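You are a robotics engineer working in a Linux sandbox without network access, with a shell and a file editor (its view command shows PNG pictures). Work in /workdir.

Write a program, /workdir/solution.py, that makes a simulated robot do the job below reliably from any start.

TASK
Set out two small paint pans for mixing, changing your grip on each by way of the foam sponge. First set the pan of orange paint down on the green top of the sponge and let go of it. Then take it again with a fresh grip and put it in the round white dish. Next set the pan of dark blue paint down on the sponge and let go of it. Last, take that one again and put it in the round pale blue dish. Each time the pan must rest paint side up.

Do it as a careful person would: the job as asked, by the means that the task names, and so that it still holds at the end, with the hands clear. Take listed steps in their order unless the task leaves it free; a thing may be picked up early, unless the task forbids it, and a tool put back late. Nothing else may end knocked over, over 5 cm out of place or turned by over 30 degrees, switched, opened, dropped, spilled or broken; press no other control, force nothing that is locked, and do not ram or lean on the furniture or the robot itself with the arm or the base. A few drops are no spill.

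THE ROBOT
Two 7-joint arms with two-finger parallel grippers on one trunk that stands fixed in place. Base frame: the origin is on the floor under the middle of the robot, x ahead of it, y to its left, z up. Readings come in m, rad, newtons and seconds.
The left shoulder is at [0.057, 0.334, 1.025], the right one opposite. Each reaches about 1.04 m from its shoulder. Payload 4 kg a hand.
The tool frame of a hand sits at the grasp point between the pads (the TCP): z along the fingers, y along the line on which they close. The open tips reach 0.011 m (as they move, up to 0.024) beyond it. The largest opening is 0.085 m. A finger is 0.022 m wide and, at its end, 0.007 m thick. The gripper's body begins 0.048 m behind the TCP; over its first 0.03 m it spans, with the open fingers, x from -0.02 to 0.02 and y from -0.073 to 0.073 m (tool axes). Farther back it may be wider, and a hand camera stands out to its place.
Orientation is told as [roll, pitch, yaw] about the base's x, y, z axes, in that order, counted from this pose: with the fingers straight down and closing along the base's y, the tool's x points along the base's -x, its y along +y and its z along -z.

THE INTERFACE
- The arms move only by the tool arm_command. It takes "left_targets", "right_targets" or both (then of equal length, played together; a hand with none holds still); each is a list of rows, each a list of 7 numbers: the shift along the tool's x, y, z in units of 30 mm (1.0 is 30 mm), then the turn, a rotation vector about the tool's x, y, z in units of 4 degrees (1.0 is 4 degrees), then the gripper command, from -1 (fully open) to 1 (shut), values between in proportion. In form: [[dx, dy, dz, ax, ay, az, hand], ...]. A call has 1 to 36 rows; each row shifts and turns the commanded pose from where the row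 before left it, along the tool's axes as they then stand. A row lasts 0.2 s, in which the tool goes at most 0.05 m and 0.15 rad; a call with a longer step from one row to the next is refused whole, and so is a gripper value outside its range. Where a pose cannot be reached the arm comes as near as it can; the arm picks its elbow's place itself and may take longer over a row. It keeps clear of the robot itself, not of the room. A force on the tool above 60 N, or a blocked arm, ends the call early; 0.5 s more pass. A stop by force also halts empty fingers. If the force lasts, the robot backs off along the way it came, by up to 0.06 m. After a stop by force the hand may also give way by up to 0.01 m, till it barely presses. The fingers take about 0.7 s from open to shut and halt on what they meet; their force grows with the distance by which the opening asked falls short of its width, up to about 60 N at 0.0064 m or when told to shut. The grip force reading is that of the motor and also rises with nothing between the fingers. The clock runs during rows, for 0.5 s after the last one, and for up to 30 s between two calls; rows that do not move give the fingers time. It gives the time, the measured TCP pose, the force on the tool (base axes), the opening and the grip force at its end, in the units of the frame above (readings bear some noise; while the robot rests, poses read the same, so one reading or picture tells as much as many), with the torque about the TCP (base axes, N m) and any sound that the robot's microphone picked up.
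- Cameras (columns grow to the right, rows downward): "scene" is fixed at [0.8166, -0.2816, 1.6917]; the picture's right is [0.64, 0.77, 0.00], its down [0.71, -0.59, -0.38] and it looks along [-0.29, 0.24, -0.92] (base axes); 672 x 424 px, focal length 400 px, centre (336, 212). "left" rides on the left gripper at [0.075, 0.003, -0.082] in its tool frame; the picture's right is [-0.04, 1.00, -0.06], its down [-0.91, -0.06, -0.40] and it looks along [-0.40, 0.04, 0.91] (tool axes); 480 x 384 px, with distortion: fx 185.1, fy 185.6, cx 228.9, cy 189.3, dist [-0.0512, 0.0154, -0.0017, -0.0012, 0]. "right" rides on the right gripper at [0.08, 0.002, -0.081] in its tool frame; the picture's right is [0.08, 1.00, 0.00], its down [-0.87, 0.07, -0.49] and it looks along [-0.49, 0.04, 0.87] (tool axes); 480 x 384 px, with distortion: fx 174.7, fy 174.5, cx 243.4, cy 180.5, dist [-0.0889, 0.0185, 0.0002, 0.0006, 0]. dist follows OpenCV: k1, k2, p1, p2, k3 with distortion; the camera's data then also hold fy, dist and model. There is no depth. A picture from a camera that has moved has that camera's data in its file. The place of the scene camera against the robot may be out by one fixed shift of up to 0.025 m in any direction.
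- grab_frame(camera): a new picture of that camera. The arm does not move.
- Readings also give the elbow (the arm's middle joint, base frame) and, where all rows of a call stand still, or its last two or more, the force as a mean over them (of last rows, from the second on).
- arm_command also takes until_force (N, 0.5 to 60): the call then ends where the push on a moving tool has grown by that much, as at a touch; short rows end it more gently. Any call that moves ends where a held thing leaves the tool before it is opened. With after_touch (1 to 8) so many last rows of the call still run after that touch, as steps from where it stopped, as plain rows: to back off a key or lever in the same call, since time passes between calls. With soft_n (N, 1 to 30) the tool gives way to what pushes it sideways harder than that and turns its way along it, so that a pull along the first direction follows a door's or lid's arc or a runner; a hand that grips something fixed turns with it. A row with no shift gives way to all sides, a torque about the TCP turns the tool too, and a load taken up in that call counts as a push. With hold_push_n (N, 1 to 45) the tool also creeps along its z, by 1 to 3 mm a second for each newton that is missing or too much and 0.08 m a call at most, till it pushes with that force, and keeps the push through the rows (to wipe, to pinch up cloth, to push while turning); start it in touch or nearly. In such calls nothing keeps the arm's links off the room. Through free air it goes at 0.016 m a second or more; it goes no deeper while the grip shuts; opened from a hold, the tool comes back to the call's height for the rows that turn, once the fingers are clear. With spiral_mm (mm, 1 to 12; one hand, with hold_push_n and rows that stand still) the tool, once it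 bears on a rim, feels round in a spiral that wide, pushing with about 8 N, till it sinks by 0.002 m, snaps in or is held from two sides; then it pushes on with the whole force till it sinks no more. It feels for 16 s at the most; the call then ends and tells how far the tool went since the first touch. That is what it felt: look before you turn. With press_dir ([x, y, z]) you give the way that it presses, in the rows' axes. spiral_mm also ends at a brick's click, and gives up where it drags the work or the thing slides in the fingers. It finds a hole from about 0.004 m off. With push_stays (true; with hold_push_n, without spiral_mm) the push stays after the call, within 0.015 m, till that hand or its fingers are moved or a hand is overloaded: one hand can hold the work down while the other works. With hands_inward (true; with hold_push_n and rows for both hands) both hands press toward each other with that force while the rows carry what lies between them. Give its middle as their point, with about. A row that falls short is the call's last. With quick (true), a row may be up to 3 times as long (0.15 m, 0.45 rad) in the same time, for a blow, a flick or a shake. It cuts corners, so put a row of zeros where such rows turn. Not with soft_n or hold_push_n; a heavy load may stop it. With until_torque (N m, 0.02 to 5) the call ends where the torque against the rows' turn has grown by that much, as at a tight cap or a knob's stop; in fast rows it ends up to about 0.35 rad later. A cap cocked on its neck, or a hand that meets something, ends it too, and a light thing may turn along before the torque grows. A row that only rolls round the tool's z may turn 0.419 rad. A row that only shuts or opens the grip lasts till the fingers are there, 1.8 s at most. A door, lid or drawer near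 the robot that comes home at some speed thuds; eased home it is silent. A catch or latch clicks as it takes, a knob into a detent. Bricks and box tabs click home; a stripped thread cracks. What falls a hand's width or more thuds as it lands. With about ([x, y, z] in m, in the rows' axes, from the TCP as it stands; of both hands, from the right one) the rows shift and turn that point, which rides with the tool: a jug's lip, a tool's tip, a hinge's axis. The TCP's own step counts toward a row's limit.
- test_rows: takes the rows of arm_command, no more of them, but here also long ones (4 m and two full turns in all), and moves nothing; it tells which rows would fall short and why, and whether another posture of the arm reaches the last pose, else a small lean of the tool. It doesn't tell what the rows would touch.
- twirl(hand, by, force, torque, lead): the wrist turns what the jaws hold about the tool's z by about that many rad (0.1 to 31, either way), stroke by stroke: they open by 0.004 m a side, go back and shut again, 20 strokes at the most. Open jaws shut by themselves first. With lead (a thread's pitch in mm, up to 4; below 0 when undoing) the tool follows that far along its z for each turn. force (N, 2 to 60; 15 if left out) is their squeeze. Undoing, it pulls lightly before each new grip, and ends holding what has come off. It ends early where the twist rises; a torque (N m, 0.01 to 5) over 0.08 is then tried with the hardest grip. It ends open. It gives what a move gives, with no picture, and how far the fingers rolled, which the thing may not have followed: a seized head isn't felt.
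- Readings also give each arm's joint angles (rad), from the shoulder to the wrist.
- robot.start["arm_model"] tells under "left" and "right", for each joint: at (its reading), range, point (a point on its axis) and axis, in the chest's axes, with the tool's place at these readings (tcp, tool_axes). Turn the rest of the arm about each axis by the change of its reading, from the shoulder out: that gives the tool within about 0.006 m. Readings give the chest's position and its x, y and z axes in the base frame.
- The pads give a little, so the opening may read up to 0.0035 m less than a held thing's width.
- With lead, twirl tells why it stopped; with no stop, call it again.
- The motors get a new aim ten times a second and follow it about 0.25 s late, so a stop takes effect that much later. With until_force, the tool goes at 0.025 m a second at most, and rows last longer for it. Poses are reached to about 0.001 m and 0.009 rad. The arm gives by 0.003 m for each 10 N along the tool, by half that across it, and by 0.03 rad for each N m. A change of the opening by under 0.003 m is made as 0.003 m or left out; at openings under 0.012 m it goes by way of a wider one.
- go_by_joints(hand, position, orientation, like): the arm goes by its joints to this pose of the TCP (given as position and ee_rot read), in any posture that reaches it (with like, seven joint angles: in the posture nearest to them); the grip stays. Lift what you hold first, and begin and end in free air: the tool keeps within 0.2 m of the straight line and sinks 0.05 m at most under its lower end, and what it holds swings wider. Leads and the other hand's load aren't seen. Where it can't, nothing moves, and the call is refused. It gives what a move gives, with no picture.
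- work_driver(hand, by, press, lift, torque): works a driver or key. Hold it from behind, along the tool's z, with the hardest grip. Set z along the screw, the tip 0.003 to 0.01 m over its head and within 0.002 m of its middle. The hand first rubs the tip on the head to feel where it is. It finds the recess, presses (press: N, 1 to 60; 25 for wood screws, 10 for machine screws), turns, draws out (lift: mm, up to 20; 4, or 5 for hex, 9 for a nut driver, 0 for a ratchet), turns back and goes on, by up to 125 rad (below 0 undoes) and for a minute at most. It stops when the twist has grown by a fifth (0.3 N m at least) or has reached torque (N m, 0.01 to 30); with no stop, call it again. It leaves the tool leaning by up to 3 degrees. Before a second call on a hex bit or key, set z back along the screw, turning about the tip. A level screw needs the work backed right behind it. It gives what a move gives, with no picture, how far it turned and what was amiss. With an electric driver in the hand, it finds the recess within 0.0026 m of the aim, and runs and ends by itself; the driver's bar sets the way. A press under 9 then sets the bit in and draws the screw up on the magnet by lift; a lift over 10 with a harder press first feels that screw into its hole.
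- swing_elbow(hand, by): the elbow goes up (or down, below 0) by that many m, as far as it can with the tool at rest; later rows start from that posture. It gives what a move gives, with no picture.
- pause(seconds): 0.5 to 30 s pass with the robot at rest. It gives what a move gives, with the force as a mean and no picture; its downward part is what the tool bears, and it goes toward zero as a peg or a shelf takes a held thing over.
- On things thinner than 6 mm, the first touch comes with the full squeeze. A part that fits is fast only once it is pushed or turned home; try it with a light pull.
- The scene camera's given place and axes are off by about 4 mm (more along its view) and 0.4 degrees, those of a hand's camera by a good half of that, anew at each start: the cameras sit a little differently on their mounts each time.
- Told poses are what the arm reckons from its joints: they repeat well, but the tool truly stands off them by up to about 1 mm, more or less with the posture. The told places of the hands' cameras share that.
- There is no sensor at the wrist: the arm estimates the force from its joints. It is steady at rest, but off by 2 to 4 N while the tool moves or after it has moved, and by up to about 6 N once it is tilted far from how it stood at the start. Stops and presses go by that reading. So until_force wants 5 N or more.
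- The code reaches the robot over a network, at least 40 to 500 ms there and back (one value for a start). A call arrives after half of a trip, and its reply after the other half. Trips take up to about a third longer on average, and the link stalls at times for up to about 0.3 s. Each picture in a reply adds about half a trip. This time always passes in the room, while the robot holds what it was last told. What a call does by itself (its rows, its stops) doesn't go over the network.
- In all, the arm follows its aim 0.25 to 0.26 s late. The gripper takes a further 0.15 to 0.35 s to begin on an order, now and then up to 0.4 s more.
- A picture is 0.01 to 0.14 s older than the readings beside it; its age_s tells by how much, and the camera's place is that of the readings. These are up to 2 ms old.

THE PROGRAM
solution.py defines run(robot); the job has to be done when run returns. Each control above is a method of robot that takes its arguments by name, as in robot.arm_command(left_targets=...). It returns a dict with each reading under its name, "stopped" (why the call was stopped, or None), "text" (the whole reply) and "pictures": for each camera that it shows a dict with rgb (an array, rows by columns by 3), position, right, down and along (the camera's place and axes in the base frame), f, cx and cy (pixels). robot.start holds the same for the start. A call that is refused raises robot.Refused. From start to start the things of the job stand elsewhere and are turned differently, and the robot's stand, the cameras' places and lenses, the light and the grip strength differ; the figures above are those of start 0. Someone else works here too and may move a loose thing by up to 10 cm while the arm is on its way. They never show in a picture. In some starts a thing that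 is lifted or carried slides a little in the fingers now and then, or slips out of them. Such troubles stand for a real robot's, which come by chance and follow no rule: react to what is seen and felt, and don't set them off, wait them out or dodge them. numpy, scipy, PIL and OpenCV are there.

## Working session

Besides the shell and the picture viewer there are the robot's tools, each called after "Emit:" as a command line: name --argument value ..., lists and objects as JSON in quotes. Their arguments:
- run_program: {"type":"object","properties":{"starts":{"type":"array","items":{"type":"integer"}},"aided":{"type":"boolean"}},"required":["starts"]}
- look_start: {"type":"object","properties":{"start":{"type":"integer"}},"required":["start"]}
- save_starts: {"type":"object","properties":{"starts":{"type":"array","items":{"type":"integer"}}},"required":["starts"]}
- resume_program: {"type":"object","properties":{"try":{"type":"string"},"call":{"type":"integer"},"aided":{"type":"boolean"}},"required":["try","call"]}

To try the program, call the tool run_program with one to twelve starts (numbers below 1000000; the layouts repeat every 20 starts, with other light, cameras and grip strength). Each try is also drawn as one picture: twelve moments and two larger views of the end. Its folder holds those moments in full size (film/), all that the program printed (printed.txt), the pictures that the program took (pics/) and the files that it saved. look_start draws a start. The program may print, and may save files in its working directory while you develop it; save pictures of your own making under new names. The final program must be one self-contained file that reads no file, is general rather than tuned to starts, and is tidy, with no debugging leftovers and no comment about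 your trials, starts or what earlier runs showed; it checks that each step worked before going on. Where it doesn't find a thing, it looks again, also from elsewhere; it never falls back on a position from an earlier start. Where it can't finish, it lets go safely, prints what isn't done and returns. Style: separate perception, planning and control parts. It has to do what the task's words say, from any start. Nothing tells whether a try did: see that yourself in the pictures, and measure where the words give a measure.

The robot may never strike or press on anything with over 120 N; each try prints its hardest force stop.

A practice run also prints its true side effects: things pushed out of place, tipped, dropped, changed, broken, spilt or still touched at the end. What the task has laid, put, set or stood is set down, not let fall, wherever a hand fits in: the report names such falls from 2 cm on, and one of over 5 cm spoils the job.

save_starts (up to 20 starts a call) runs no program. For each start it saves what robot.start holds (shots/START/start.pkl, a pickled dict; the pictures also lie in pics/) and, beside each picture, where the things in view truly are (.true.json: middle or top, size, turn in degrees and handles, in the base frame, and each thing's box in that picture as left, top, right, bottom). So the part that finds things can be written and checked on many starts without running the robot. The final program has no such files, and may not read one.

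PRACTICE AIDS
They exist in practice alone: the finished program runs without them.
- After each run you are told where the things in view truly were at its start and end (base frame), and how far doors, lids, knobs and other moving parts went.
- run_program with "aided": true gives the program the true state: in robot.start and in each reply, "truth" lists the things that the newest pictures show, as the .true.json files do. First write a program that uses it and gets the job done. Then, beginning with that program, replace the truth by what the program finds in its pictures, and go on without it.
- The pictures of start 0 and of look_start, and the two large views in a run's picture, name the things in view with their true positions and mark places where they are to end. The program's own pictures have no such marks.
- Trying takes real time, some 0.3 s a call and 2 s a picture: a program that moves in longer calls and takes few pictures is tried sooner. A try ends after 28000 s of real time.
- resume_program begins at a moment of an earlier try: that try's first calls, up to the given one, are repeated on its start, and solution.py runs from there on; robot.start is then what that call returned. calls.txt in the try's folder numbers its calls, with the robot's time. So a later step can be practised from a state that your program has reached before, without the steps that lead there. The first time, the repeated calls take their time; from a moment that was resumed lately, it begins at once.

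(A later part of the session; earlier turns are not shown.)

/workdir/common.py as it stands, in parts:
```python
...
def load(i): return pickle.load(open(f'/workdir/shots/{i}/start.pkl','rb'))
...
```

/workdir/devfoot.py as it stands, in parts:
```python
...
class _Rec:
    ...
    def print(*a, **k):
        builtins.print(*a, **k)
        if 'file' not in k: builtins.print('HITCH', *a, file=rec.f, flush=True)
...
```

View /workdir/runs/024_start108/film.png

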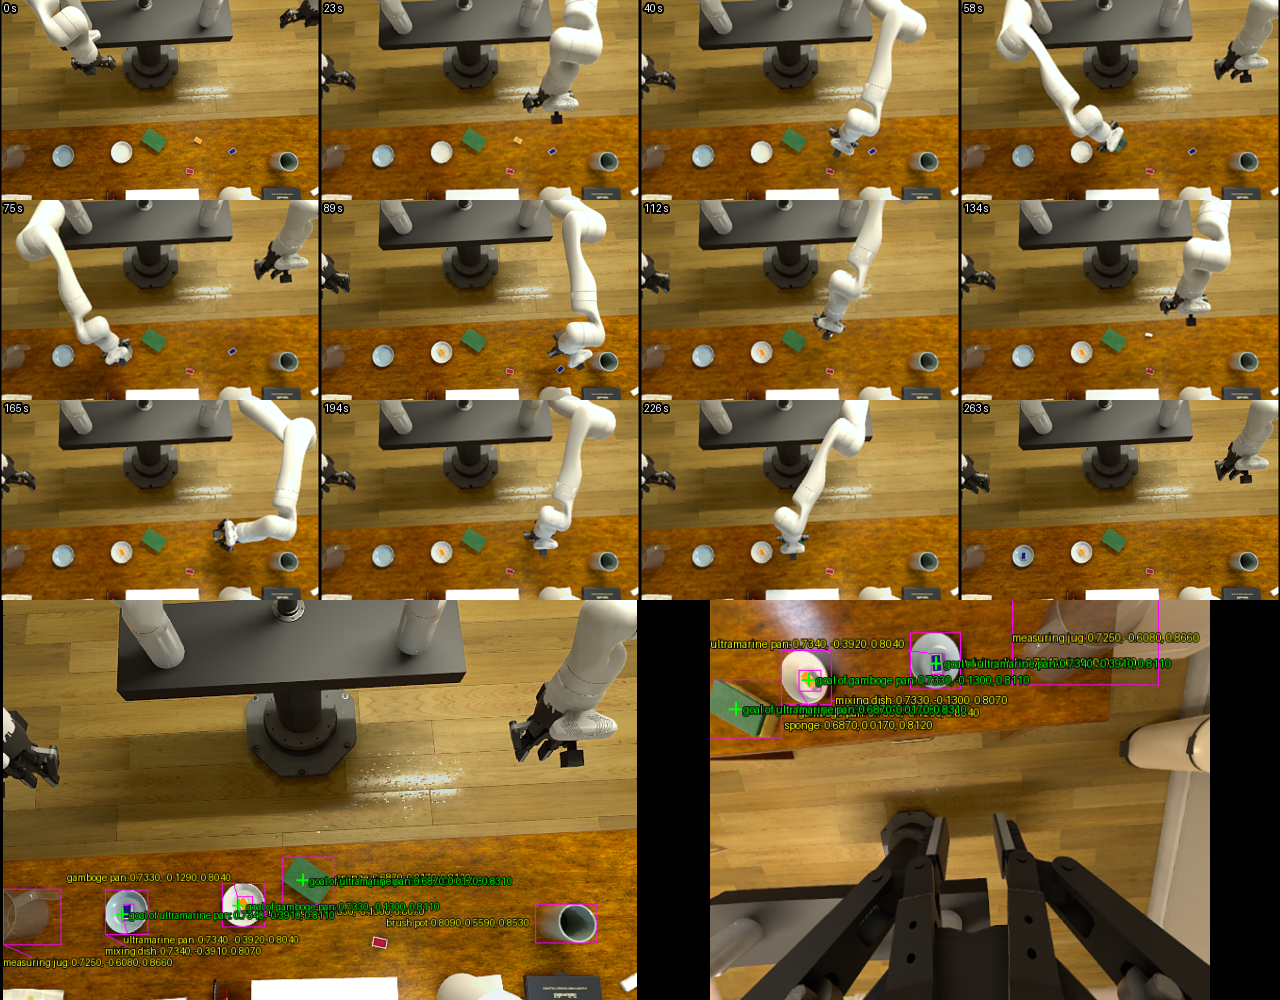

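```bash
cd /workdir; grep -v "pic \|straddle\|track" runs/024_start108/out.txt | cut -c1-200 | sed -n 28,120p
```

```text
41 release<set_down r t 76.3 n 1 [ 0.73  -0.131  0.827] h30 l15 F2 w 0.032 gf0   
42 draw_back<release<set_down r t 77.8 n 5 [ 0.709 -0.143  0.921] h30 l15 F4 w 0.032 gf0   
PLAN ('blue pan', 'sponge') ('left', 'endwise', [28.0, -30.0, 8.0], 0.022, 0.0)
44 travel<park<approach<take r t 81.7 n 12 [ 0.496 -0.439  1.103] h-0 l15 F2 w 0.032 gf0   
45 travel<approach<take l t 85.2 n 11 [0.75  0.362 0.923] h28 l8 F1 w 0.0508 gf0   
47 take l t 87.5 n 4 [0.759 0.368 0.85 ] h27 l8 F2 w 0.0508 gf0   
HITCH Bringing the blue pan to the sponge: the blue pan lies otherwise than it was seen
49 draw_back<let_go l t 89.1 n 4 [0.75  0.363 0.92 ] h27 l8 F3 w 0.0508 gf0   
PLAN ('blue pan', 'sponge') ('left', 'endwise', [39.0, -45.0, 22.0], 0.022, 0.0)
52 travel<approach<take l t 91.6 n 4 [0.806 0.368 0.923] h39 l22 F1 w 0.0536 gf0   
54 take l t 93.4 n 5 [0.837 0.394 0.852] h38 l22 F1 w 0.0536 gf0   
     table 0.7955
61 take l t 103.6 n 1 [0.837 0.394 0.824] h39 l22 F1 w 0.0536 gf0   
62 seize<take l t 105.5 n 1 [0.837 0.394 0.824] h39 l22 F1 w 0.0316 gf20   
63 carry_to<carry l t 106.9 n 4 [0.837 0.393 0.866] h39 l22 F2 w 0.0316 gf20   
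64 travel<carry_to<carry l t 110.9 n 24 [0.68  0.145 0.866] h-22 l22 F1 w 0.028 gf0 row 18 (left hand): the held thing left the   
HITCH Bringing the blue pan to the sponge: stopped in row 18 (left hand): the held thing left the tool; the commanded pose is now the measured one
65 draw_back<let_go l t 112.3 n 4 [0.66  0.154 0.922] h-21 l22 F0 w 0.028 gf0   
69 survey<find l t 116.1 n 8 [0.617 0.259 1.1  ] h-0 l15 F1 w 0.0852 gf0   
69 survey<find r t 116.1 n 8 [ 0.617 -0.26   1.101] h0 l15 F2 w 0.0848 gf0   
SURVEY 0.7955 {'orange pan': True, 'blue pan': False, 'rose pan': True} {'white dish': [0.7332, -0.1274], 'sponge': [0.6887, 0.0185], 'orange pan': [0.7334, -0.1295], 'blue pan': [0.6749, 0.1765], 'ro
73 travel<park<approach<look_at<set_upright r t 134.0 n 8 [ 0.497 -0.44   1.102] h0 l15 F2 w 0.0848 gf0   
74 travel<approach<look_at<set_upright l t 136.6 n 6 [0.624 0.191 0.923] h-15 l15 F0 w 0.0852 gf0   
     TIPPED blue pan [0.6745, 0.1762, 0.8145, 1.3443, 0.0314, 0.0109]
76 travel<approach<look_at<paint_toward<<lambda><judge_turn<set_upright l t 140.5 n 15 [0.504 0.159 0.921] h75 l15 F0 w 0.0852 gf0   
78 travel<approach<look_at<paint_toward<<lambda><judge_turn<set_upright l t 144.5 n 16 [0.794 0.12  0.922] h30 l22 F1 w 0.0852 gf0   
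JUDGE ([np.float64(2.915058842639695)], 0.6)
TURN left endwise 0.022 0.0 ([0.672, 0.177, 0.797], [-13.0, 25.0]) ([0.69, 0.29, 0.797], [-90.0, -32.0])
80 travel<approach<turn_over<set_upright l t 147.5 n 6 [0.626 0.188 0.923] h-13 l25 F1 w 0.0532 gf0   
81 turn_over<set_upright l t 149.6 n 4 [0.666 0.178 0.864] h-13 l25 F2 w 0.0532 gf0   
     table 0.7953
86 seize<turn_over<set_upright l t 160.3 n 1 [0.667 0.178 0.824] h-13 l25 F2 w 0.0316 gf20   
87 carry_to<turn_over<set_upright l t 161.8 n 4 [0.667 0.178 0.868] h-13 l25 F1 w 0.0316 gf20   
88 travel<carry_to<turn_over<set_upright l t 164.8 n 12 [0.69  0.295 0.867] h-90 l25 F1 w 0.0316 gf20   
89 turn_over<set_upright l t 167.4 n 10 [0.69  0.284 0.843] h-90 l-32 F1 w 0.0316 gf20   
90 set_down<turn_over<set_upright l t 168.4 n 2 [0.69  0.283 0.833] h-90 l-32 F1 w 0.0316 gf20   
91 set_down<turn_over<set_upright l t 171.8 n 17 [0.69  0.283 0.821] h-90 l-32 F2 w 0.0316 gf20 row 15 (left hand): the force on the tool ch  
92 set_down<turn_over<set_upright l t 173.4 n 8 [0.69  0.283 0.821] h-90 l-32 F2 w 0.0316 gf20 row 5 (left hand): the force on the tool cha  
93 release<set_down<turn_over<set_upright l t 174.4 n 1 [0.69  0.283 0.821] h-90 l-32 F1 w 0.0436 gf0   
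94 draw_back<release<set_down<turn_over<set_upright l t 176.1 n 6 [0.69  0.23  0.922] h-90 l-32 F1 w 0.0436 gf0   
95 travel<approach<look_at<set_upright l t 180.1 n 16 [0.636 0.291 0.921] h0 l15 F1 w 0.0848 gf0   
PLAN ('blue pan', 'sponge') ('left', 'sides', [0.0, 0.0, 8.0], 0.022, 0.0)
97 travel<approach<take l t 182.1 n 2 [0.678 0.296 0.922] h0 l8 F1 w 0.0404 gf0   
99 take l t 183.6 n 4 [0.691 0.296 0.85 ] h-1 l8 F1 w 0.0404 gf0   
     table 0.7955
106 take l t 194.0 n 1 [0.692 0.297 0.822] h-0 l8 F0 w 0.0404 gf0   
107 seize<take l t 196.0 n 1 [0.692 0.297 0.822] h-0 l8 F1 w 0.02 gf20   
108 carry_to<carry l t 197.4 n 4 [0.691 0.297 0.867] h-0 l8 F1 w 0.02 gf20   
109 travel<carry_to<carry l t 199.8 n 14 [0.69  0.118 0.866] h0 l8 F1 w 0.0164 gf0 row 10 (left hand): the held thing left the   
HITCH Bringing the blue pan to the sponge: stopped in row 10 (left hand): the held thing left the tool; the commanded pose is now the measured one
110 draw_back<let_go l t 201.2 n 3 [0.681 0.118 0.921] h0 l8 F2 w 0.0164 gf0   
PLAN ('blue pan', 'sponge') ('left', 'sides', [19.0, 0.0, 8.0], 0.022, 0.0)
113 travel<approach<take l t 203.3 n 4 [0.676 0.147 0.923] h19 l8 F1 w 0.0404 gf0   
115 take l t 205.6 n 4 [0.688 0.152 0.851] h19 l8 F1 w 0.0404 gf0   
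     table 0.7954
122 take l t 215.2 n 1 [0.688 0.153 0.822] h19 l8 F2 w 0.0404 gf0   
123 seize<take l t 216.9 n 1 [0.688 0.154 0.822] h19 l8 F2 w 0.02 gf19   
124 carry_to<carry l t 219.0 n 4 [0.688 0.154 0.866] h19 l8 F1 w 0.02 gf20   
125 travel<carry_to<carry l t 221.3 n 8 [0.69  0.02  0.866] h0 l8 F1 w 0.02 gf20   
127 set_down l t 222.3 n 2 [0.69  0.019 0.867] h0 l8 F2 w 0.02 gf20   
128 set_down l t 224.5 n 8 [0.691 0.017 0.857] h-0 l8 F1 w 0.02 gf20   
129 release<set_down l t 225.7 n 1 [0.692 0.018 0.857] h-0 l8 F2 w 0.032 gf0   
130 draw_back<release<set_down l t 227.0 n 4 [0.682 0.018 0.921] h-0 l8 F1 w 0.032 gf0   
PLAN ('blue pan', 'blue dish') ('right', 'sides', [-1.0, 0.0, 15.0], 0.022, 0.0)
132 travel<park<approach<take l t 230.9 n 15 [0.497 0.441 1.1  ] h-0 l15 F2 w 0.032 gf0   
133 travel<approach<take r t 235.5 n 16 [0.666 0.016 0.958] h-1 l15 F1 w 0.0408 gf0   
135 take r t 237.9 n 4 [0.687 0.018 0.886] h0 l15 F2 w 0.0408 gf0   
140 take r t 243.9 n 1 [0.687 0.017 0.858] h-1 l15 F2 w 0.0408 gf0   
141 seize<take r t 245.1 n 1 [0.687 0.017 0.858] h-1 l15 F2 w 0.02 gf17   
142 carry_to<carry r t 245.8 n 1 [0.687 0.017 0.867] h-1 l15 F2 w 0.02 gf17   
143 travel<carry_to<carry r t 251.1 n 23 [ 0.728 -0.39   0.868] h0 l15 F2 w 0.02 gf17   
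145 set_down r t 252.6 n 4 [ 0.73  -0.392  0.837] h-0 l15 F1 w 0.02 gf17   
146 set_down r t 255.5 n 17 [ 0.73  -0.392  0.83 ] h-0 l15 F1 w 0.02 gf17 row 12 (right hand): the force on the tool c  
147 set_down r t 257.0 n 12 [ 0.731 -0.392  0.83 ] h-0 l15 F2 w 0.02 gf17 row 5 (right hand): the force on the tool ch  
148 release<set_down r t 258.2 n 1 [ 0.731 -0.392  0.83 ] h-0 l15 F1 w 0.032 gf0   
149 draw_back<release<set_down r t 259.9 n 5 [ 0.706 -0.392  0.921] h0 l15 F2 w 0.032 gf0   
151 travel<park r t 263.0 n 11 [ 0.497 -0.44   1.102] h-0 l15 F2 w 0.032 gf0   
```

Emit:
run_program --starts '[110,111,112,113,114,115,116,117,118,119]' --aided false

```text
start 110: the program ran to its end; ended at 169 s after 89 calls; force stops 0; side effects: none; picture: runs/025_start110/film.png
truly, at the start (base frame, m): gamboge pan middle [0.654, 0.259, 0.78], turned 26.0 degrees; sponge middle [0.625, 0.149, 0.792]; mixing dish middle [0.608, -0.05, 0.788], turned -110.0 degrees; ultramarine pan middle [0.69, 0.353, 0.78], turned -104.0 degrees; mixing dish middle [0.639, -0.396, 0.788], turned 38.0 degrees; permanent rose pan middle [0.764, 0.203, 0.78], turned -54.0 degrees; paint drawer middle [0.729, -0.266, 0.681], slid to 0.0 (shut 0.0, open 0.341); black paintbrush middle [0.858, -0.19, 0.78], turned -4.0 degrees; small paintbrush middle [0.872, -0.141, 0.779], turned -10.0 degrees; brush drawer middle [0.747, 0.417, 0.681], slid to 0.0 (shut 0.0, open 0.341)
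truly, at the end (base frame, m): gamboge pan middle [0.609, -0.049, 0.785], turned 45.0 degrees; sponge middle [0.625, 0.149, 0.792]; mixing dish middle [0.608, -0.05, 0.788], turned -110.0 degrees; ultramarine pan middle [0.64, -0.395, 0.785], turned -90.0 degrees; mixing dish middle [0.639, -0.396, 0.788], turned 38.0 degrees
truly, parts that move: paint drawer slides from 0 (shut) to 341 (open) mm: 0 at the start, 0 to 0 on the way, 0 at the end; brush drawer slides from 0 (shut) to 341 (open) mm: 0 at the start, 0 to 0 on the way, 0 at the end; round paintbrush bristles turns from 0 (shut) to 55 (open) degrees: 0 at the start, 0 to 0 on the way, 0 at the end; paint tin lid turns from 0 (shut) to 180 (open) degrees: -0 at the start, -0 to -0 on the way, -0 at the end
Bringing the blue pan to the sponge: the blue pan lies otherwise than it was seen

start 111: the program ran to its end; ended at 159 s after 91 calls; force stops 0; side effects: none; picture: runs/025_start111/film.png
truly, at the start (base frame, m): gamboge pan middle [0.581, 0.208, 0.805], turned -51.0 degrees; sponge middle [0.611, 0.056, 0.817]; mixing dish middle [0.566, -0.106, 0.812], turned -166.0 degrees; ultramarine pan middle [0.701, 0.303, 0.805], turned 180.0 degrees; mixing dish middle [0.672, -0.264, 0.812], turned 122.0 degrees
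truly, at the end (base frame, m): gamboge pan middle [0.567, -0.104, 0.809], turned -60.0 degrees; sponge middle [0.611, 0.056, 0.817]; mixing dish middle [0.567, -0.106, 0.812], turned -166.0 degrees; ultramarine pan middle [0.672, -0.262, 0.809], turned 120.0 degrees; mixing dish middle [0.674, -0.264, 0.812], turned 122.0 degrees
truly, parts that move: paint drawer slides from 0 (shut) to 350 (open) mm: 0 at the start, 0 to 0 on the way, 0 at the end; brush drawer slides from 0 (shut) to 350 (open) mm: 0 at the start, 0 to 0 on the way, 0 at the end; round paintbrush bristles turns from 0 (shut) to 55 (open) degrees: 0 at the start, 0 to 0 on the way, 0 at the end; black paintbrush bristles turns from 0 (shut) to 55 (open) degrees: 0 at the start, 0 to 0 on the way, 0 at the end; paint tin lid turns from 0 (shut) to 180 (open) degrees: -0 at the start, -0 to -0 on the way, -0 at the end; mister button slides from 0 (shut) to 6 (open) mm: -0 at the start, -0 to -0 on the way, -0 at the end
Bringing the blue pan to the sponge: the blue pan lies otherwise than it was seen

start 112: the program ran to its end; ended at 153 s after 84 calls; force stops 0; side effects: none; picture: runs/025_start112/film.png
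truly, at the start (base frame, m): gamboge pan middle [0.67, 0.167, 0.781], turned -91.0 degrees; sponge middle [0.658, 0.02, 0.793]; mixing dish middle [0.601, -0.114, 0.788], turned 103.0 degrees; ultramarine pan middle [0.71, 0.254, 0.781], turned -92.0 degrees; mixing dish middle [0.749, -0.222, 0.788], turned 9.0 degrees; permanent rose pan middle [0.749, 0.178, 0.781], turned -18.0 degrees; kitchen roll middle [0.882, 0.251, 0.903], turned -101.0 degrees
truly, at the end (base frame, m): gamboge pan middle [0.599, -0.112, 0.785], turned -60.0 degrees; sponge middle [0.658, 0.02, 0.793]; mixing dish middle [0.602, -0.114, 0.788], turned 103.0 degrees; ultramarine pan middle [0.747, -0.219, 0.785], turned -60.0 degrees; mixing dish middle [0.75, -0.222, 0.788], turned 10.0 degrees; brush pot middle [0.758, -0.408, 0.835], turned 25.0 degrees
truly, parts that move: paint drawer slides from 0 (shut) to 344 (open) mm: 0 at the start, 0 to 0 on the way, 0 at the end; brush drawer slides from 0 (shut) to 344 (open) mm: 0 at the start, 0 to 0 on the way, 0 at the end; round paintbrush bristles turns from 0 (shut) to 55 (open) degrees: 0 at the start, 0 to 0 on the way, 0 at the end; paint tin lid turns from 0 (shut) to 180 (open) degrees: -0 at the start, -0 to -0 on the way, -0 at the end; mister button slides from 0 (shut) to 6 (open) mm: -0 at the start, -0 to -0 on the way, -0 at the end

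start 113: the program ran to its end; ended at 177 s after 84 calls; force stops 0; side effects: none; picture: runs/025_start113/film.png
truly, at the start (base frame, m): gamboge pan middle [0.697, 0.322, 0.778], turned -76.0 degrees; sponge middle [0.593, 0.106, 0.79]; mixing dish middle [0.686, -0.037, 0.786], turned -6.0 degrees; ultramarine pan middle [0.745, 0.375, 0.778], turned -112.0 degrees; mixing dish middle [0.733, -0.267, 0.786], turned -14.0 degrees; brush pot middle [0.735, 0.573, 0.828], turned 142.0 degrees; permanent rose pan middle [0.786, 0.174, 0.778], turned -37.0 degrees; brush drawer middle [0.758, 0.399, 0.679], slid to 0.0 (shut 0.0, open 0.339)
truly, at the end (base frame, m): gamboge pan middle [0.688, -0.037, 0.782], turned -30.0 degrees; sponge middle [0.593, 0.106, 0.79]; mixing dish middle [0.686, -0.037, 0.786], turned -6.0 degrees; ultramarine pan middle [0.736, -0.267, 0.782], turned 150.0 degrees; mixing dish middle [0.733, -0.267, 0.786], turned -14.0 degrees; brush pot middle [0.735, 0.573, 0.828], turned 142.0 degrees
truly, parts that move: brush drawer slides from 0 (shut) to 339 (open) mm: 0 at the start, 0 to 0 on the way, 0 at the end; paint drawer slides from 0 (shut) to 339 (open) mm: 0 at the start, 0 to 0 on the way, 0 at the end; round paintbrush bristles turns from 0 (shut) to 55 (open) degrees: 0 at the start, 0 to 0 on the way, 0 at the end; paint tin lid turns from 0 (shut) to 180 (open) degrees: -0 at the start, -0 to -0 on the way, -0 at the end; mister button slides from 0 (shut) to 6 (open) mm: -0 at the start, -0 to -0 on the way, -0 at the end; black paintbrush bristles turns from 0 (shut) to 55 (open) degrees: 0 at the start, 0 to 0 on the way, 0 at the end

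start 114: the program ran to its end; ended at 153 s after 83 calls; force stops 0; side effects: none; picture: runs/025_start114/film.png
truly, at the start (base frame, m): gamboge pan middle [0.641, 0.138, 0.722], turned 34.0 degrees; sponge middle [0.707, 0.022, 0.734]; mixing dish middle [0.606, -0.062, 0.729], turned 18.0 degrees; ultramarine pan middle [0.731, 0.269, 0.722], turned 99.0 degrees; mixing dish middle [0.66, -0.327, 0.729], turned 71.0 degrees; permanent rose pan middle [0.74, 0.183, 0.722], turned -53.0 degrees; brush pot middle [0.748, 0.421, 0.77], turned -79.0 degrees; brush drawer middle [0.718, 0.386, 0.63], slid to 0.0 (shut 0.0, open 0.317); paint drawer middle [0.759, -0.247, 0.63], slid to 0.0 (shut 0.0, open 0.317)
truly, at the end (base frame, m): gamboge pan middle [0.607, -0.063, 0.726], turned 60.0 degrees; sponge middle [0.707, 0.022, 0.734]; mixing dish middle [0.606, -0.062, 0.729], turned 18.0 degrees; ultramarine pan middle [0.662, -0.326, 0.726], turned 90.0 degrees; mixing dish middle [0.66, -0.327, 0.729], turned 71.0 degrees; brush pot middle [0.748, 0.421, 0.77], turned -79.0 degrees; paint tin lid middle [0.83, 0.538, 0.737], turned to -0.0 degrees (shut 0.0, open 180.0)
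truly, parts that move: brush drawer slides from 0 (shut) to 317 (open) mm: 0 at the start, 0 to 0 on the way, 0 at the end; paint drawer slides from 0 (shut) to 317 (open) mm: 0 at the start, 0 to 0 on the way, 0 at the end; round paintbrush bristles turns from 0 (shut) to 55 (open) degrees: 0 at the start, 0 to 0 on the way, 0 at the end; black paintbrush bristles turns from 0 (shut) to 55 (open) degrees: 0 at the start, 0 to 0 on the way, 0 at the end; paint tin lid turns from 0 (shut) to 180 (open) degrees: -0 at the start, -0 to -0 on the way, -0 at the end; mister button slides from 0 (shut) to 5 (open) mm: -0 at the start, -0 to -0 on the way, -0 at the end

start 115: the program ran to its end; ended at 162 s after 84 calls; force stops 0; side effects: none; picture: runs/025_start115/film.png
truly, at the start (base frame, m): gamboge pan middle [0.702, 0.112, 0.802], turned -90.0 degrees; sponge middle [0.607, 0.056, 0.814]; mixing dish middle [0.562, -0.292, 0.809], turned 116.0 degrees; ultramarine pan middle [0.765, 0.265, 0.802], turned 20.0 degrees; mixing dish middle [0.688, -0.45, 0.809], turned -99.0 degrees; paint drawer middle [0.711, -0.358, 0.7], slid to 0.0 (shut 0.0, open 0.347); permanent rose pan middle [0.786, 0.12, 0.802], turned -15.0 degrees
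truly, at the end (base frame, m): gamboge pan middle [0.563, -0.29, 0.806], turned -90.0 degrees; sponge middle [0.607, 0.056, 0.814]; mixing dish middle [0.562, -0.291, 0.809], turned 116.0 degrees; ultramarine pan middle [0.687, -0.448, 0.806], turned -45.0 degrees; mixing dish middle [0.689, -0.451, 0.809], turned -99.0 degrees
truly, parts that move: paint drawer slides from 0 (shut) to 347 (open) mm: 0 at the start, 0 to 0 on the way, 0 at the end; brush drawer slides from 0 (shut) to 347 (open) mm: 0 at the start, 0 to 0 on the way, 0 at the end; round paintbrush bristles turns from 0 (shut) to 55 (open) degrees: 0 at the start, 0 to 0 on the way, 0 at the end; paint tin lid turns from 0 (shut) to 180 (open) degrees: -0 at the start, -0 to -0 on the way, -0 at the end; mister button slides from 0 (shut) to 6 (open) mm: -0 at the start, -0 to -0 on the way, -0 at the end

start 116: the program ran to its end; ended at 176 s after 90 calls; force stops 0; side effects: none; picture: runs/025_start116/film.png
truly, at the start (base frame, m): gamboge pan middle [0.621, 0.252, 0.703], turned 166.0 degrees; sponge middle [0.664, 0.168, 0.714]; mixing dish middle [0.647, 0.008, 0.71], turned 94.0 degrees; ultramarine pan middle [0.714, 0.402, 0.703], turned -28.0 degrees; mixing dish middle [0.748, -0.129, 0.71], turned 1.0 degrees; permanent rose pan middle [0.778, 0.264, 0.703], turned 1.0 degrees
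truly, at the end (base frame, m): gamboge pan middle [0.65, 0.008, 0.707], turned -135.0 degrees; sponge middle [0.664, 0.168, 0.714]; mixing dish middle [0.648, 0.008, 0.71], turned 94.0 degrees; ultramarine pan middle [0.748, -0.127, 0.707], turned -60.0 degrees; mixing dish middle [0.748, -0.129, 0.71], turned 1.0 degrees; measuring jug middle [0.752, -0.379, 0.764], turned -114.0 degrees; permanent rose pan middle [0.778, 0.264, 0.703], turned 1.0 degrees
truly, parts that move: round paintbrush bristles turns from 0 (shut) to 55 (open) degrees: 0 at the start, 0 to 0 on the way, 0 at the end; paint drawer slides from 0 (shut) to 307 (open) mm: 0 at the start, 0 to 0 on the way, 0 at the end; paint tin lid turns from 0 (shut) to 180 (open) degrees: -0 at the start, -0 to -0 on the way, -0 at the end
Bringing the orange pan to the sponge: the orange pan lies otherwise than it was seen

start 117: the program ran to its end; ended at 148 s after 84 calls; force stops 0; side effects: none; picture: runs/025_start117/film.png
truly, at the start (base frame, m): gamboge pan middle [0.642, 0.265, 0.737], turned 73.0 degrees; sponge middle [0.658, 0.055, 0.748]; mixing dish middle [0.76, -0.203, 0.744], turned 179.0 degrees; ultramarine pan middle [0.775, 0.272, 0.737], turned 48.0 degrees; mixing dish middle [0.623, -0.253, 0.744], turned -164.0 degrees; permanent rose pan middle [0.79, 0.166, 0.737], turned -41.0 degrees; kitchen roll middle [0.898, 0.367, 0.836], turned -133.0 degrees; brush drawer middle [0.782, 0.377, 0.644], slid to 0.0 (shut 0.0, open 0.318); paint drawer middle [0.777, -0.26, 0.644], slid to 0.0 (shut 0.0, open 0.318); test paper middle [0.943, 0.361, 0.733], its own corners [[0.869, 0.406, 0.732], [0.873, 0.31, 0.733], [1.018, 0.316, 0.733], [1.013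, 0.413, 0.733]], 100% lying open
truly, at the end (base frame, m): gamboge pan middle [0.762, -0.203, 0.741], turned 135.0 degrees; sponge middle [0.656, 0.064, 0.748]; mixing dish middle [0.762, -0.205, 0.744], turned 179.0 degrees; ultramarine pan middle [0.624, -0.252, 0.741], turned 105.0 degrees; mixing dish middle [0.624, -0.253, 0.744], turned -164.0 degrees
truly, parts that move: brush drawer slides from 0 (shut) to 318 (open) mm: 0 at the start, 0 to 0 on the way, 0 at the end; paint drawer slides from 0 (shut) to 318 (open) mm: 0 at the start, 0 to 0 on the way, 0 at the end; round paintbrush bristles turns from 0 (shut) to 55 (open) degrees: 0 at the start, 0 to 0 on the way, 0 at the end; paint tin lid turns from 0 (shut) to 180 (open) degrees: -0 at the start, -0 to -0 on the way, -0 at the end; black paintbrush bristles turns from 0 (shut) to 55 (open) degrees: 0 at the start, 0 to 0 on the way, 0 at the end; small paintbrush bristles turns from 0 (shut) to 55 (open) degrees: 0 at the start, 0 to 0 on the way, 0 at the end

start 118: the program ran to its end; ended at 145 s after 83 calls; force stops 0; side effects: none; picture: runs/025_start118/film.png
truly, at the start (base frame, m): gamboge pan middle [0.654, 0.224, 0.704], turned 75.0 degrees; sponge middle [0.65, 0.137, 0.715]; mixing dish middle [0.776, 0.039, 0.71], turned -49.0 degrees; ultramarine pan middle [0.754, 0.306, 0.704], turned 57.0 degrees; mixing dish middle [0.751, -0.141, 0.71], turned 104.0 degrees; permanent rose pan middle [0.812, 0.178, 0.704], turned -95.0 degrees; paint drawer middle [0.79, -0.237, 0.615], slid to 0.0 (shut 0.0, open 0.305)
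truly, at the end (base frame, m): gamboge pan middle [0.778, 0.039, 0.708], turned 45.0 degrees; sponge middle [0.65, 0.137, 0.715]; mixing dish middle [0.777, 0.039, 0.711], turned -49.0 degrees; ultramarine pan middle [0.752, -0.14, 0.708], turned 105.0 degrees; mixing dish middle [0.753, -0.141, 0.711], turned 104.0 degrees
truly, parts that move: paint drawer slides from 0 (shut) to 305 (open) mm: 0 at the start, 0 to 0 on the way, 0 at the end; brush drawer slides from 0 (shut) to 305 (open) mm: 0 at the start, 0 to 0 on the way, 0 at the end; round paintbrush bristles turns from 0 (shut) to 55 (open) degrees: 0 at the start, 0 to 0 on the way, 0 at the end; paint tin lid turns from 0 (shut) to 180 (open) degrees: -0 at the start, -0 to -0 on the way, -0 at the end

start 119: the program ran to its end; ended at 161 s after 84 calls; force stops 0; side effects: none; picture: runs/025_start119/film.png
truly, at the start (base frame, m): gamboge pan middle [0.706, 0.176, 0.737], turned 12.0 degrees; sponge middle [0.697, 0.084, 0.748]; mixing dish middle [0.658, -0.051, 0.744], turned 108.0 degrees; ultramarine pan middle [0.733, 0.335, 0.737], turned -162.0 degrees; mixing dish middle [0.66, -0.221, 0.744], turned -134.0 degrees; kitchen roll middle [0.657, 0.472, 0.839], turned -172.0 degrees; measuring jug middle [0.705, -0.456, 0.802], turned -5.0 degrees; permanent rose pan middle [0.767, 0.196, 0.737], turned -35.0 degrees; paint drawer middle [0.767, -0.246, 0.644], slid to 0.0 (shut 0.0, open 0.319)
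truly, at the end (base frame, m): gamboge pan middle [0.658, -0.05, 0.741], turned 120.0 degrees; sponge middle [0.697, 0.084, 0.748]; mixing dish middle [0.658, -0.051, 0.744], turned 108.0 degrees; ultramarine pan middle [0.662, -0.221, 0.741], turned -75.0 degrees; mixing dish middle [0.66, -0.221, 0.744], turned -134.0 degrees; kitchen roll middle [0.657, 0.472, 0.839], turned -172.0 degrees; measuring jug middle [0.705, -0.456, 0.802], turned -5.0 degrees
truly, parts that move: paint drawer slides from 0 (shut) to 319 (open) mm: 0 at the start, 0 to 0 on the way, 0 at the end; brush drawer slides from 0 (shut) to 319 (open) mm: 0 at the start, 0 to 0 on the way, 0 at the end; round paintbrush bristles turns from 0 (shut) to 55 (open) degrees: 0 at the start, 0 to 0 on the way, 0 at the end; paint tin lid turns from 0 (shut) to 180 (open) degrees: -0 at the start, -0 to -0 on the way, -0 at the end; small paintbrush bristles turns from 0 (shut) to 55 (open) degrees: 0 at the start, 0 to 0 on the way, 0 at the end
```

```bash
cd /workdir; grep -v "pic " runs/025_start117/out.txt | cut -c1-170 | sed -n 1,125p
```

```text
1 survey l t 5.9 n 26 [0.617 0.26  1.029] h-0 l15 F2 w 0.0852 gf0   
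1 survey r t 5.9 n 26 [ 0.618 -0.26   1.029] h-0 l15 F1 w 0.0852 gf0   
SURVEY 0.7292 {'orange pan': True, 'blue pan': True, 'rose pan': True} {'white dish': [0.7622, -0.202], 'blue dish': [0.6243, -0.2491], 'blue pan': [0.7765, 0.2729], 'ora
PLAN ('orange pan', 'sponge') ('left', 'sides', [-20.0, 15.0, 0.0], 0.022, 0.0)
5 travel<park<approach<take r t 22.9 n 8 [ 0.496 -0.441  1.036] h0 l15 F3 w 0.0852 gf0   
6 travel<approach<take l t 24.9 n 7 [0.645 0.266 0.855] h-20 l-0 F1 w 0.0391 gf0   
     track orange pan [0.6412, 0.2649, 0.7385, 2.8277, 0.0281, 0.0172]
8 take l t 26.5 n 4 [0.642 0.264 0.783] h-18 l0 F1 w 0.0391 gf0   
     track orange pan [0.641, 0.2647, 0.7385, 2.8387, 0.0289, 0.0183]
10 straddle<take l t 27.6 n 1 [0.641 0.265 0.776] h-18 l-0 F1 w 0.0391 gf0   
11 straddle<take l t 32.4 n 34 [0.641 0.265 0.754] h-18 l-0 F1 w 0.0391 gf0 row 21 (left hand): the force on the tool ch  
12 straddle<take l t 33.9 n 17 [0.641 0.265 0.754] h-18 l-0 F1 w 0.0391 gf0 row 5 (left hand): the force on the tool cha  
     table 0.7316
13 straddle<take l t 34.6 n 1 [0.64  0.265 0.759] h-17 l0 F2 w 0.0391 gf0   
     track orange pan [0.6428, 0.2644, 0.7409, 2.8363, 0.0284, 0.018]
15 take l t 35.6 n 1 [0.642 0.264 0.756] h-18 l-0 F1 w 0.0391 gf0   
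16 seize<take l t 36.8 n 1 [0.642 0.264 0.756] h-18 l-0 F1 w 0.0185 gf23   
17 carry_to<carry l t 38.2 n 4 [0.643 0.264 0.798] h-18 l-0 F2 w 0.0185 gf23   
18 travel<carry_to<carry l t 41.6 n 14 [0.659 0.056 0.797] h15 l-0 F1 w 0.0185 gf23   
     track sponge [0.6585, 0.0561, 0.7617, 1.5895, 0.0855, 0.0588]
20 set_down l t 42.7 n 2 [0.659 0.056 0.797] h15 l-0 F2 w 0.0185 gf23   
21 set_down l t 44.9 n 8 [0.658 0.056 0.788] h15 l0 F2 w 0.0185 gf23   
22 release<set_down l t 45.8 n 1 [0.658 0.056 0.787] h15 l0 F2 w 0.0305 gf0   
23 draw_back<release<set_down l t 47.2 n 4 [0.658 0.056 0.856] h15 l0 F2 w 0.0305 gf0   
     track sponge [0.6583, 0.0554, 0.7617, 1.5866, 0.0874, 0.0586]
     track orange pan [0.658, 0.0558, 0.771, 0.2698, 0.0279, 0.0173]
PLAN ('orange pan', 'white dish') ('right', 'sides', [15.0, 45.0, 8.0], 0.022, 0.0)
25 travel<park<approach<take l t 51.5 n 13 [0.5   0.44  1.038] h-0 l15 F1 w 0.0305 gf0   
26 travel<approach<take r t 55.3 n 16 [0.644 0.051 0.889] h15 l8 F2 w 0.0396 gf0   
     track orange pan [0.6595, 0.058, 0.771, 0.2577, 0.0272, 0.0163]
28 take r t 56.9 n 4 [0.658 0.058 0.816] h15 l8 F3 w 0.0396 gf0   
     track orange pan [0.6595, 0.0579, 0.771, 0.2589, 0.0276, 0.0175]
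30 straddle<take r t 58.0 n 1 [0.658 0.058 0.811] h15 l8 F3 w 0.0396 gf0   
31 straddle<take r t 62.1 n 18 [0.657 0.058 0.789] h15 l8 F2 w 0.0396 gf0   
     track orange pan [0.66, 0.0579, 0.771, 0.2476, 0.0283, 0.0177]
33 take r t 63.3 n 1 [0.658 0.057 0.788] h14 l8 F4 w 0.0396 gf0   
34 seize<take r t 64.6 n 1 [0.658 0.057 0.788] h14 l8 F5 w 0.0185 gf25   
35 carry_to<carry r t 65.4 n 1 [0.658 0.057 0.797] h14 l8 F1 w 0.0185 gf25   
36 travel<carry_to<carry r t 69.0 n 15 [ 0.76  -0.203  0.801] h45 l8 F2 w 0.0185 gf25   
     track white dish [0.761, -0.2002, 0.7546, 0.0, 0.0851, 0.0845]
38 set_down r t 70.5 n 4 [ 0.76  -0.201  0.772] h45 l8 F2 w 0.0185 gf26   
39 set_down r t 74.3 n 17 [ 0.761 -0.201  0.762] h45 l8 F3 w 0.0185 gf25 row 16 (right hand): the force on the tool c  
40 set_down r t 76.2 n 9 [ 0.76  -0.201  0.762] h45 l8 F3 w 0.0185 gf25 row 7 (right hand): the force on the tool ch  
41 release<set_down r t 77.3 n 1 [ 0.76  -0.201  0.762] h45 l8 F2 w 0.0305 gf0   
42 draw_back<release<set_down r t 78.9 n 5 [ 0.75  -0.211  0.857] h45 l8 F2 w 0.0305 gf0   
     track white dish [0.7629, -0.2029, 0.7546, 0.0, 0.0862, 0.0845]
     track orange pan [0.7622, -0.2005, 0.7454, 0.7965, 0.0271, 0.0169]
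PLAN ('blue pan', 'sponge') ('left', 'sides', [-43.0, 15.0, 8.0], 0.022, 0.0)
44 travel<park<approach<take r t 83.3 n 15 [ 0.496 -0.44   1.036] h0 l15 F1 w 0.0305 gf0   
45 travel<approach<take l t 87.1 n 12 [0.765 0.284 0.86 ] h-43 l8 F1 w 0.0391 gf0   
     track blue pan [0.775, 0.2704, 0.7409, 2.4023, 0.0274, 0.0169]
47 take l t 88.8 n 4 [0.773 0.272 0.786] h-42 l8 F1 w 0.0391 gf0   
     track blue pan [0.7755, 0.27, 0.7409, 2.3975, 0.0281, 0.0176]
49 straddle<take l t 89.7 n 1 [0.774 0.27  0.78 ] h-43 l8 F2 w 0.0391 gf0   
50 straddle<take l t 94.9 n 34 [0.774 0.272 0.755] h-43 l8 F3 w 0.0391 gf0 row 23 (left hand): the force on the tool ch  
51 straddle<take l t 96.6 n 15 [0.774 0.272 0.755] h-43 l8 F2 w 0.0396 gf0 row 6 (left hand): the force on the tool cha  
     table 0.7316
52 straddle<take l t 98.2 n 1 [0.774 0.271 0.758] h-43 l8 F1 w 0.0391 gf0   
     track blue pan [0.7755, 0.2696, 0.7409, 2.3973, 0.0282, 0.0177]
54 take l t 99.1 n 1 [0.774 0.271 0.758] h-43 l8 F1 w 0.0391 gf0   
55 seize<take l t 100.2 n 1 [0.774 0.27  0.759] h-43 l8 F1 w 0.0185 gf21   
56 carry_to<carry l t 101.6 n 4 [0.775 0.27  0.798] h-43 l8 F1 w 0.0185 gf21   
57 travel<carry_to<carry l t 105.0 n 13 [0.657 0.055 0.799] h15 l8 F1 w 0.0185 gf22   
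     track sponge [0.6574, 0.0608, 0.7617, 1.5679, 0.0874, 0.0586]
59 set_down l t 106.0 n 2 [0.656 0.06  0.799] h15 l8 F2 w 0.0185 gf22   
60 set_down l t 108.2 n 8 [0.656 0.061 0.789] h15 l8 F2 w 0.0185 gf21   
61 release<set_down l t 109.4 n 1 [0.656 0.061 0.789] h15 l8 F2 w 0.0305 gf0   
62 draw_back<release<set_down l t 110.7 n 4 [0.646 0.058 0.857] h15 l8 F1 w 0.0305 gf0   
     track sponge [0.6569, 0.0608, 0.7617, 1.5596, 0.0879, 0.0593]
     track blue pan [0.6561, 0.0604, 0.771, 0.2596, 0.0278, 0.0172]
PLAN ('blue pan', 'blue dish') ('right', 'sides', [15.0, 15.0, 8.0], 0.022, 0.0)
64 travel<park<approach<take l t 114.3 n 13 [0.496 0.44  1.037] h1 l15 F1 w 0.0305 gf0   
65 travel<approach<take r t 118.9 n 16 [0.641 0.056 0.889] h15 l8 F3 w 0.0391 gf0   
     track blue pan [0.6577, 0.0627, 0.771, 0.256, 0.0273, 0.0167]
67 take r t 121.3 n 4 [0.656 0.063 0.816] h15 l8 F2 w 0.0391 gf0   
     track blue pan [0.6576, 0.0627, 0.771, 0.2605, 0.0277, 0.0176]
69 straddle<take r t 122.3 n 1 [0.656 0.062 0.811] h15 l8 F4 w 0.0391 gf0   
70 straddle<take r t 126.4 n 18 [0.655 0.062 0.788] h15 l8 F3 w 0.0391 gf0   
     track blue pan [0.6578, 0.0629, 0.771, 0.2519, 0.0279, 0.0177]
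72 take r t 127.4 n 1 [0.657 0.063 0.788] h15 l8 F4 w 0.0391 gf0   
73 seize<take r t 128.6 n 1 [0.657 0.063 0.789] h15 l8 F4 w 0.0185 gf22   
74 carry_to<carry r t 129.4 n 1 [0.656 0.063 0.798] h15 l8 F2 w 0.0185 gf22   
75 travel<carry_to<carry r t 134.4 n 18 [ 0.623 -0.249  0.798] h15 l8 F3 w 0.0185 gf22   
     track blue dish [0.6257, -0.2511, 0.7546, 0.0, 0.0843, 0.0845]
77 set_down r t 136.6 n 4 [ 0.624 -0.251  0.774] h15 l8 F3 w 0.0185 gf22   
78 set_down r t 140.0 n 18 [ 0.624 -0.252  0.762] h15 l8 F4 w 0.0185 gf21 row 14 (right hand): the force on the tool c  
79 set_down r t 141.5 n 9 [ 0.625 -0.252  0.762] h15 l8 F3 w 0.0185 gf22 row 5 (right hand): the force on the tool ch  
80 release<set_down r t 142.7 n 1 [ 0.625 -0.252  0.762] h15 l8 F1 w 0.0305 gf0   
81 draw_back<release<set_down r t 144.2 n 5 [ 0.611 -0.255  0.857] h15 l8 F1 w 0.0305 gf0   
     track blue dish [0.6259, -0.2506, 0.7546, 0.0, 0.0858, 0.0845]
     track blue pan [0.6255, -0.2497, 0.7454, 0.2632, 0.0272, 0.0171]
83 travel<park r t 147.5 n 11 [ 0.498 -0.44   1.038] h0 l15 F4 w 0.0305 gf0   
     track white dish [0.7632, -0.2082, 0.7546, 0.0, 0.088, 0.089]
     track blue dish [0.6269, -0.2538, 0.7546, 0.0, 0.0882, 0.089]
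     track orange pan [0.7646, -0.2042, 0.7454, 0.7904, 0.0264, 0.0162]
     track blue pan [0.6269, -0.252, 0.7454, 0.2415, 0.0265, 0.0153]
```

```bash
cd /workdir; cat > t23.py <<'E'
import glob,pickle,numpy as np,os
tops={}
rows=[]
for d in sorted(glob.glob('runs/0*')):
    if not os.path.exists(d+'/log.pkl'): continue
    n=int(d.split('start')[1])
    try: log=pickle.load(open(d+'/log.pkl','rb'))
    except Exception: continue
    for e in log:
        t=[t for t in e[1].get('truth',[]) if t['name']=='sponge']
        p=[t for t in e[1].get('truth',[]) if t['name']=='mixing dish']
        if t and p: tops.setdefault(n%20,t[0]['top_z']-p[0]['foot_top_z'][0]); break
    last=[e[2] for e in log if len(e)>2 and isinstance(e[2],dict) and 'things' in e[2]]
    if last and 'sponge' in last[-1]['things'] and int(d[5:8])>=9: rows.append((n%20,n,last[-1]['things']['sponge']['z']-last[-1]['table']))
for k in range(20):
    print(k,'%.0f'%(1e3*tops[k]),['%d: %.1f'%(n,1e3*(h-tops[k])) for m,n,h in rows if m==k])
E
python3 t23.py
```

```text
0 31 ['20: 0.4', '100: -0.7']
1 33 ['41: 0.7', '101: -0.5']
2 30 ['22: 0.6', '42: 0.1', '102: 1.2']
3 34 ['23: 2.8', '23: 0.3', '43: 1.0', '103: 0.1']
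4 35 ['24: 1.0', '24: -0.5', '104: -0.8']
5 33 ['25: 3.4', '105: 0.2']
6 31 ['26: -0.1', '46: -0.2', '106: 0.3']
7 29 ['27: 1.6', '47: 1.1', '107: 0.6']
8 34 ['28: 0.4', '28: -0.2', '108: 0.9']
9 33 ['29: 0.2', '109: -0.6']
10 33 ['30: -0.5', '30: 0.5', '110: -0.2']
11 34 ['31: 1.1', '111: -0.0']
12 33 ['32: 1.1', '112: 0.3']
13 32 ['33: 2.3', '113: 0.9']
14 31 ['34: -0.7', '34: -0.7', '34: -1.1', '114: -1.3']
15 33 ['35: 2.3', '115: 0.4']
16 29 ['36: 2.2', '36: 2.1', '36: 1.7', '116: 0.5']
17 31 ['37: -0.8', '117: -0.9']
18 29 ['38: 1.3', '38: 1.3', '118: -0.2']
19 30 ['39: 2.1', '39: 1.6', '39: 2.1', '119: 0.9']
```

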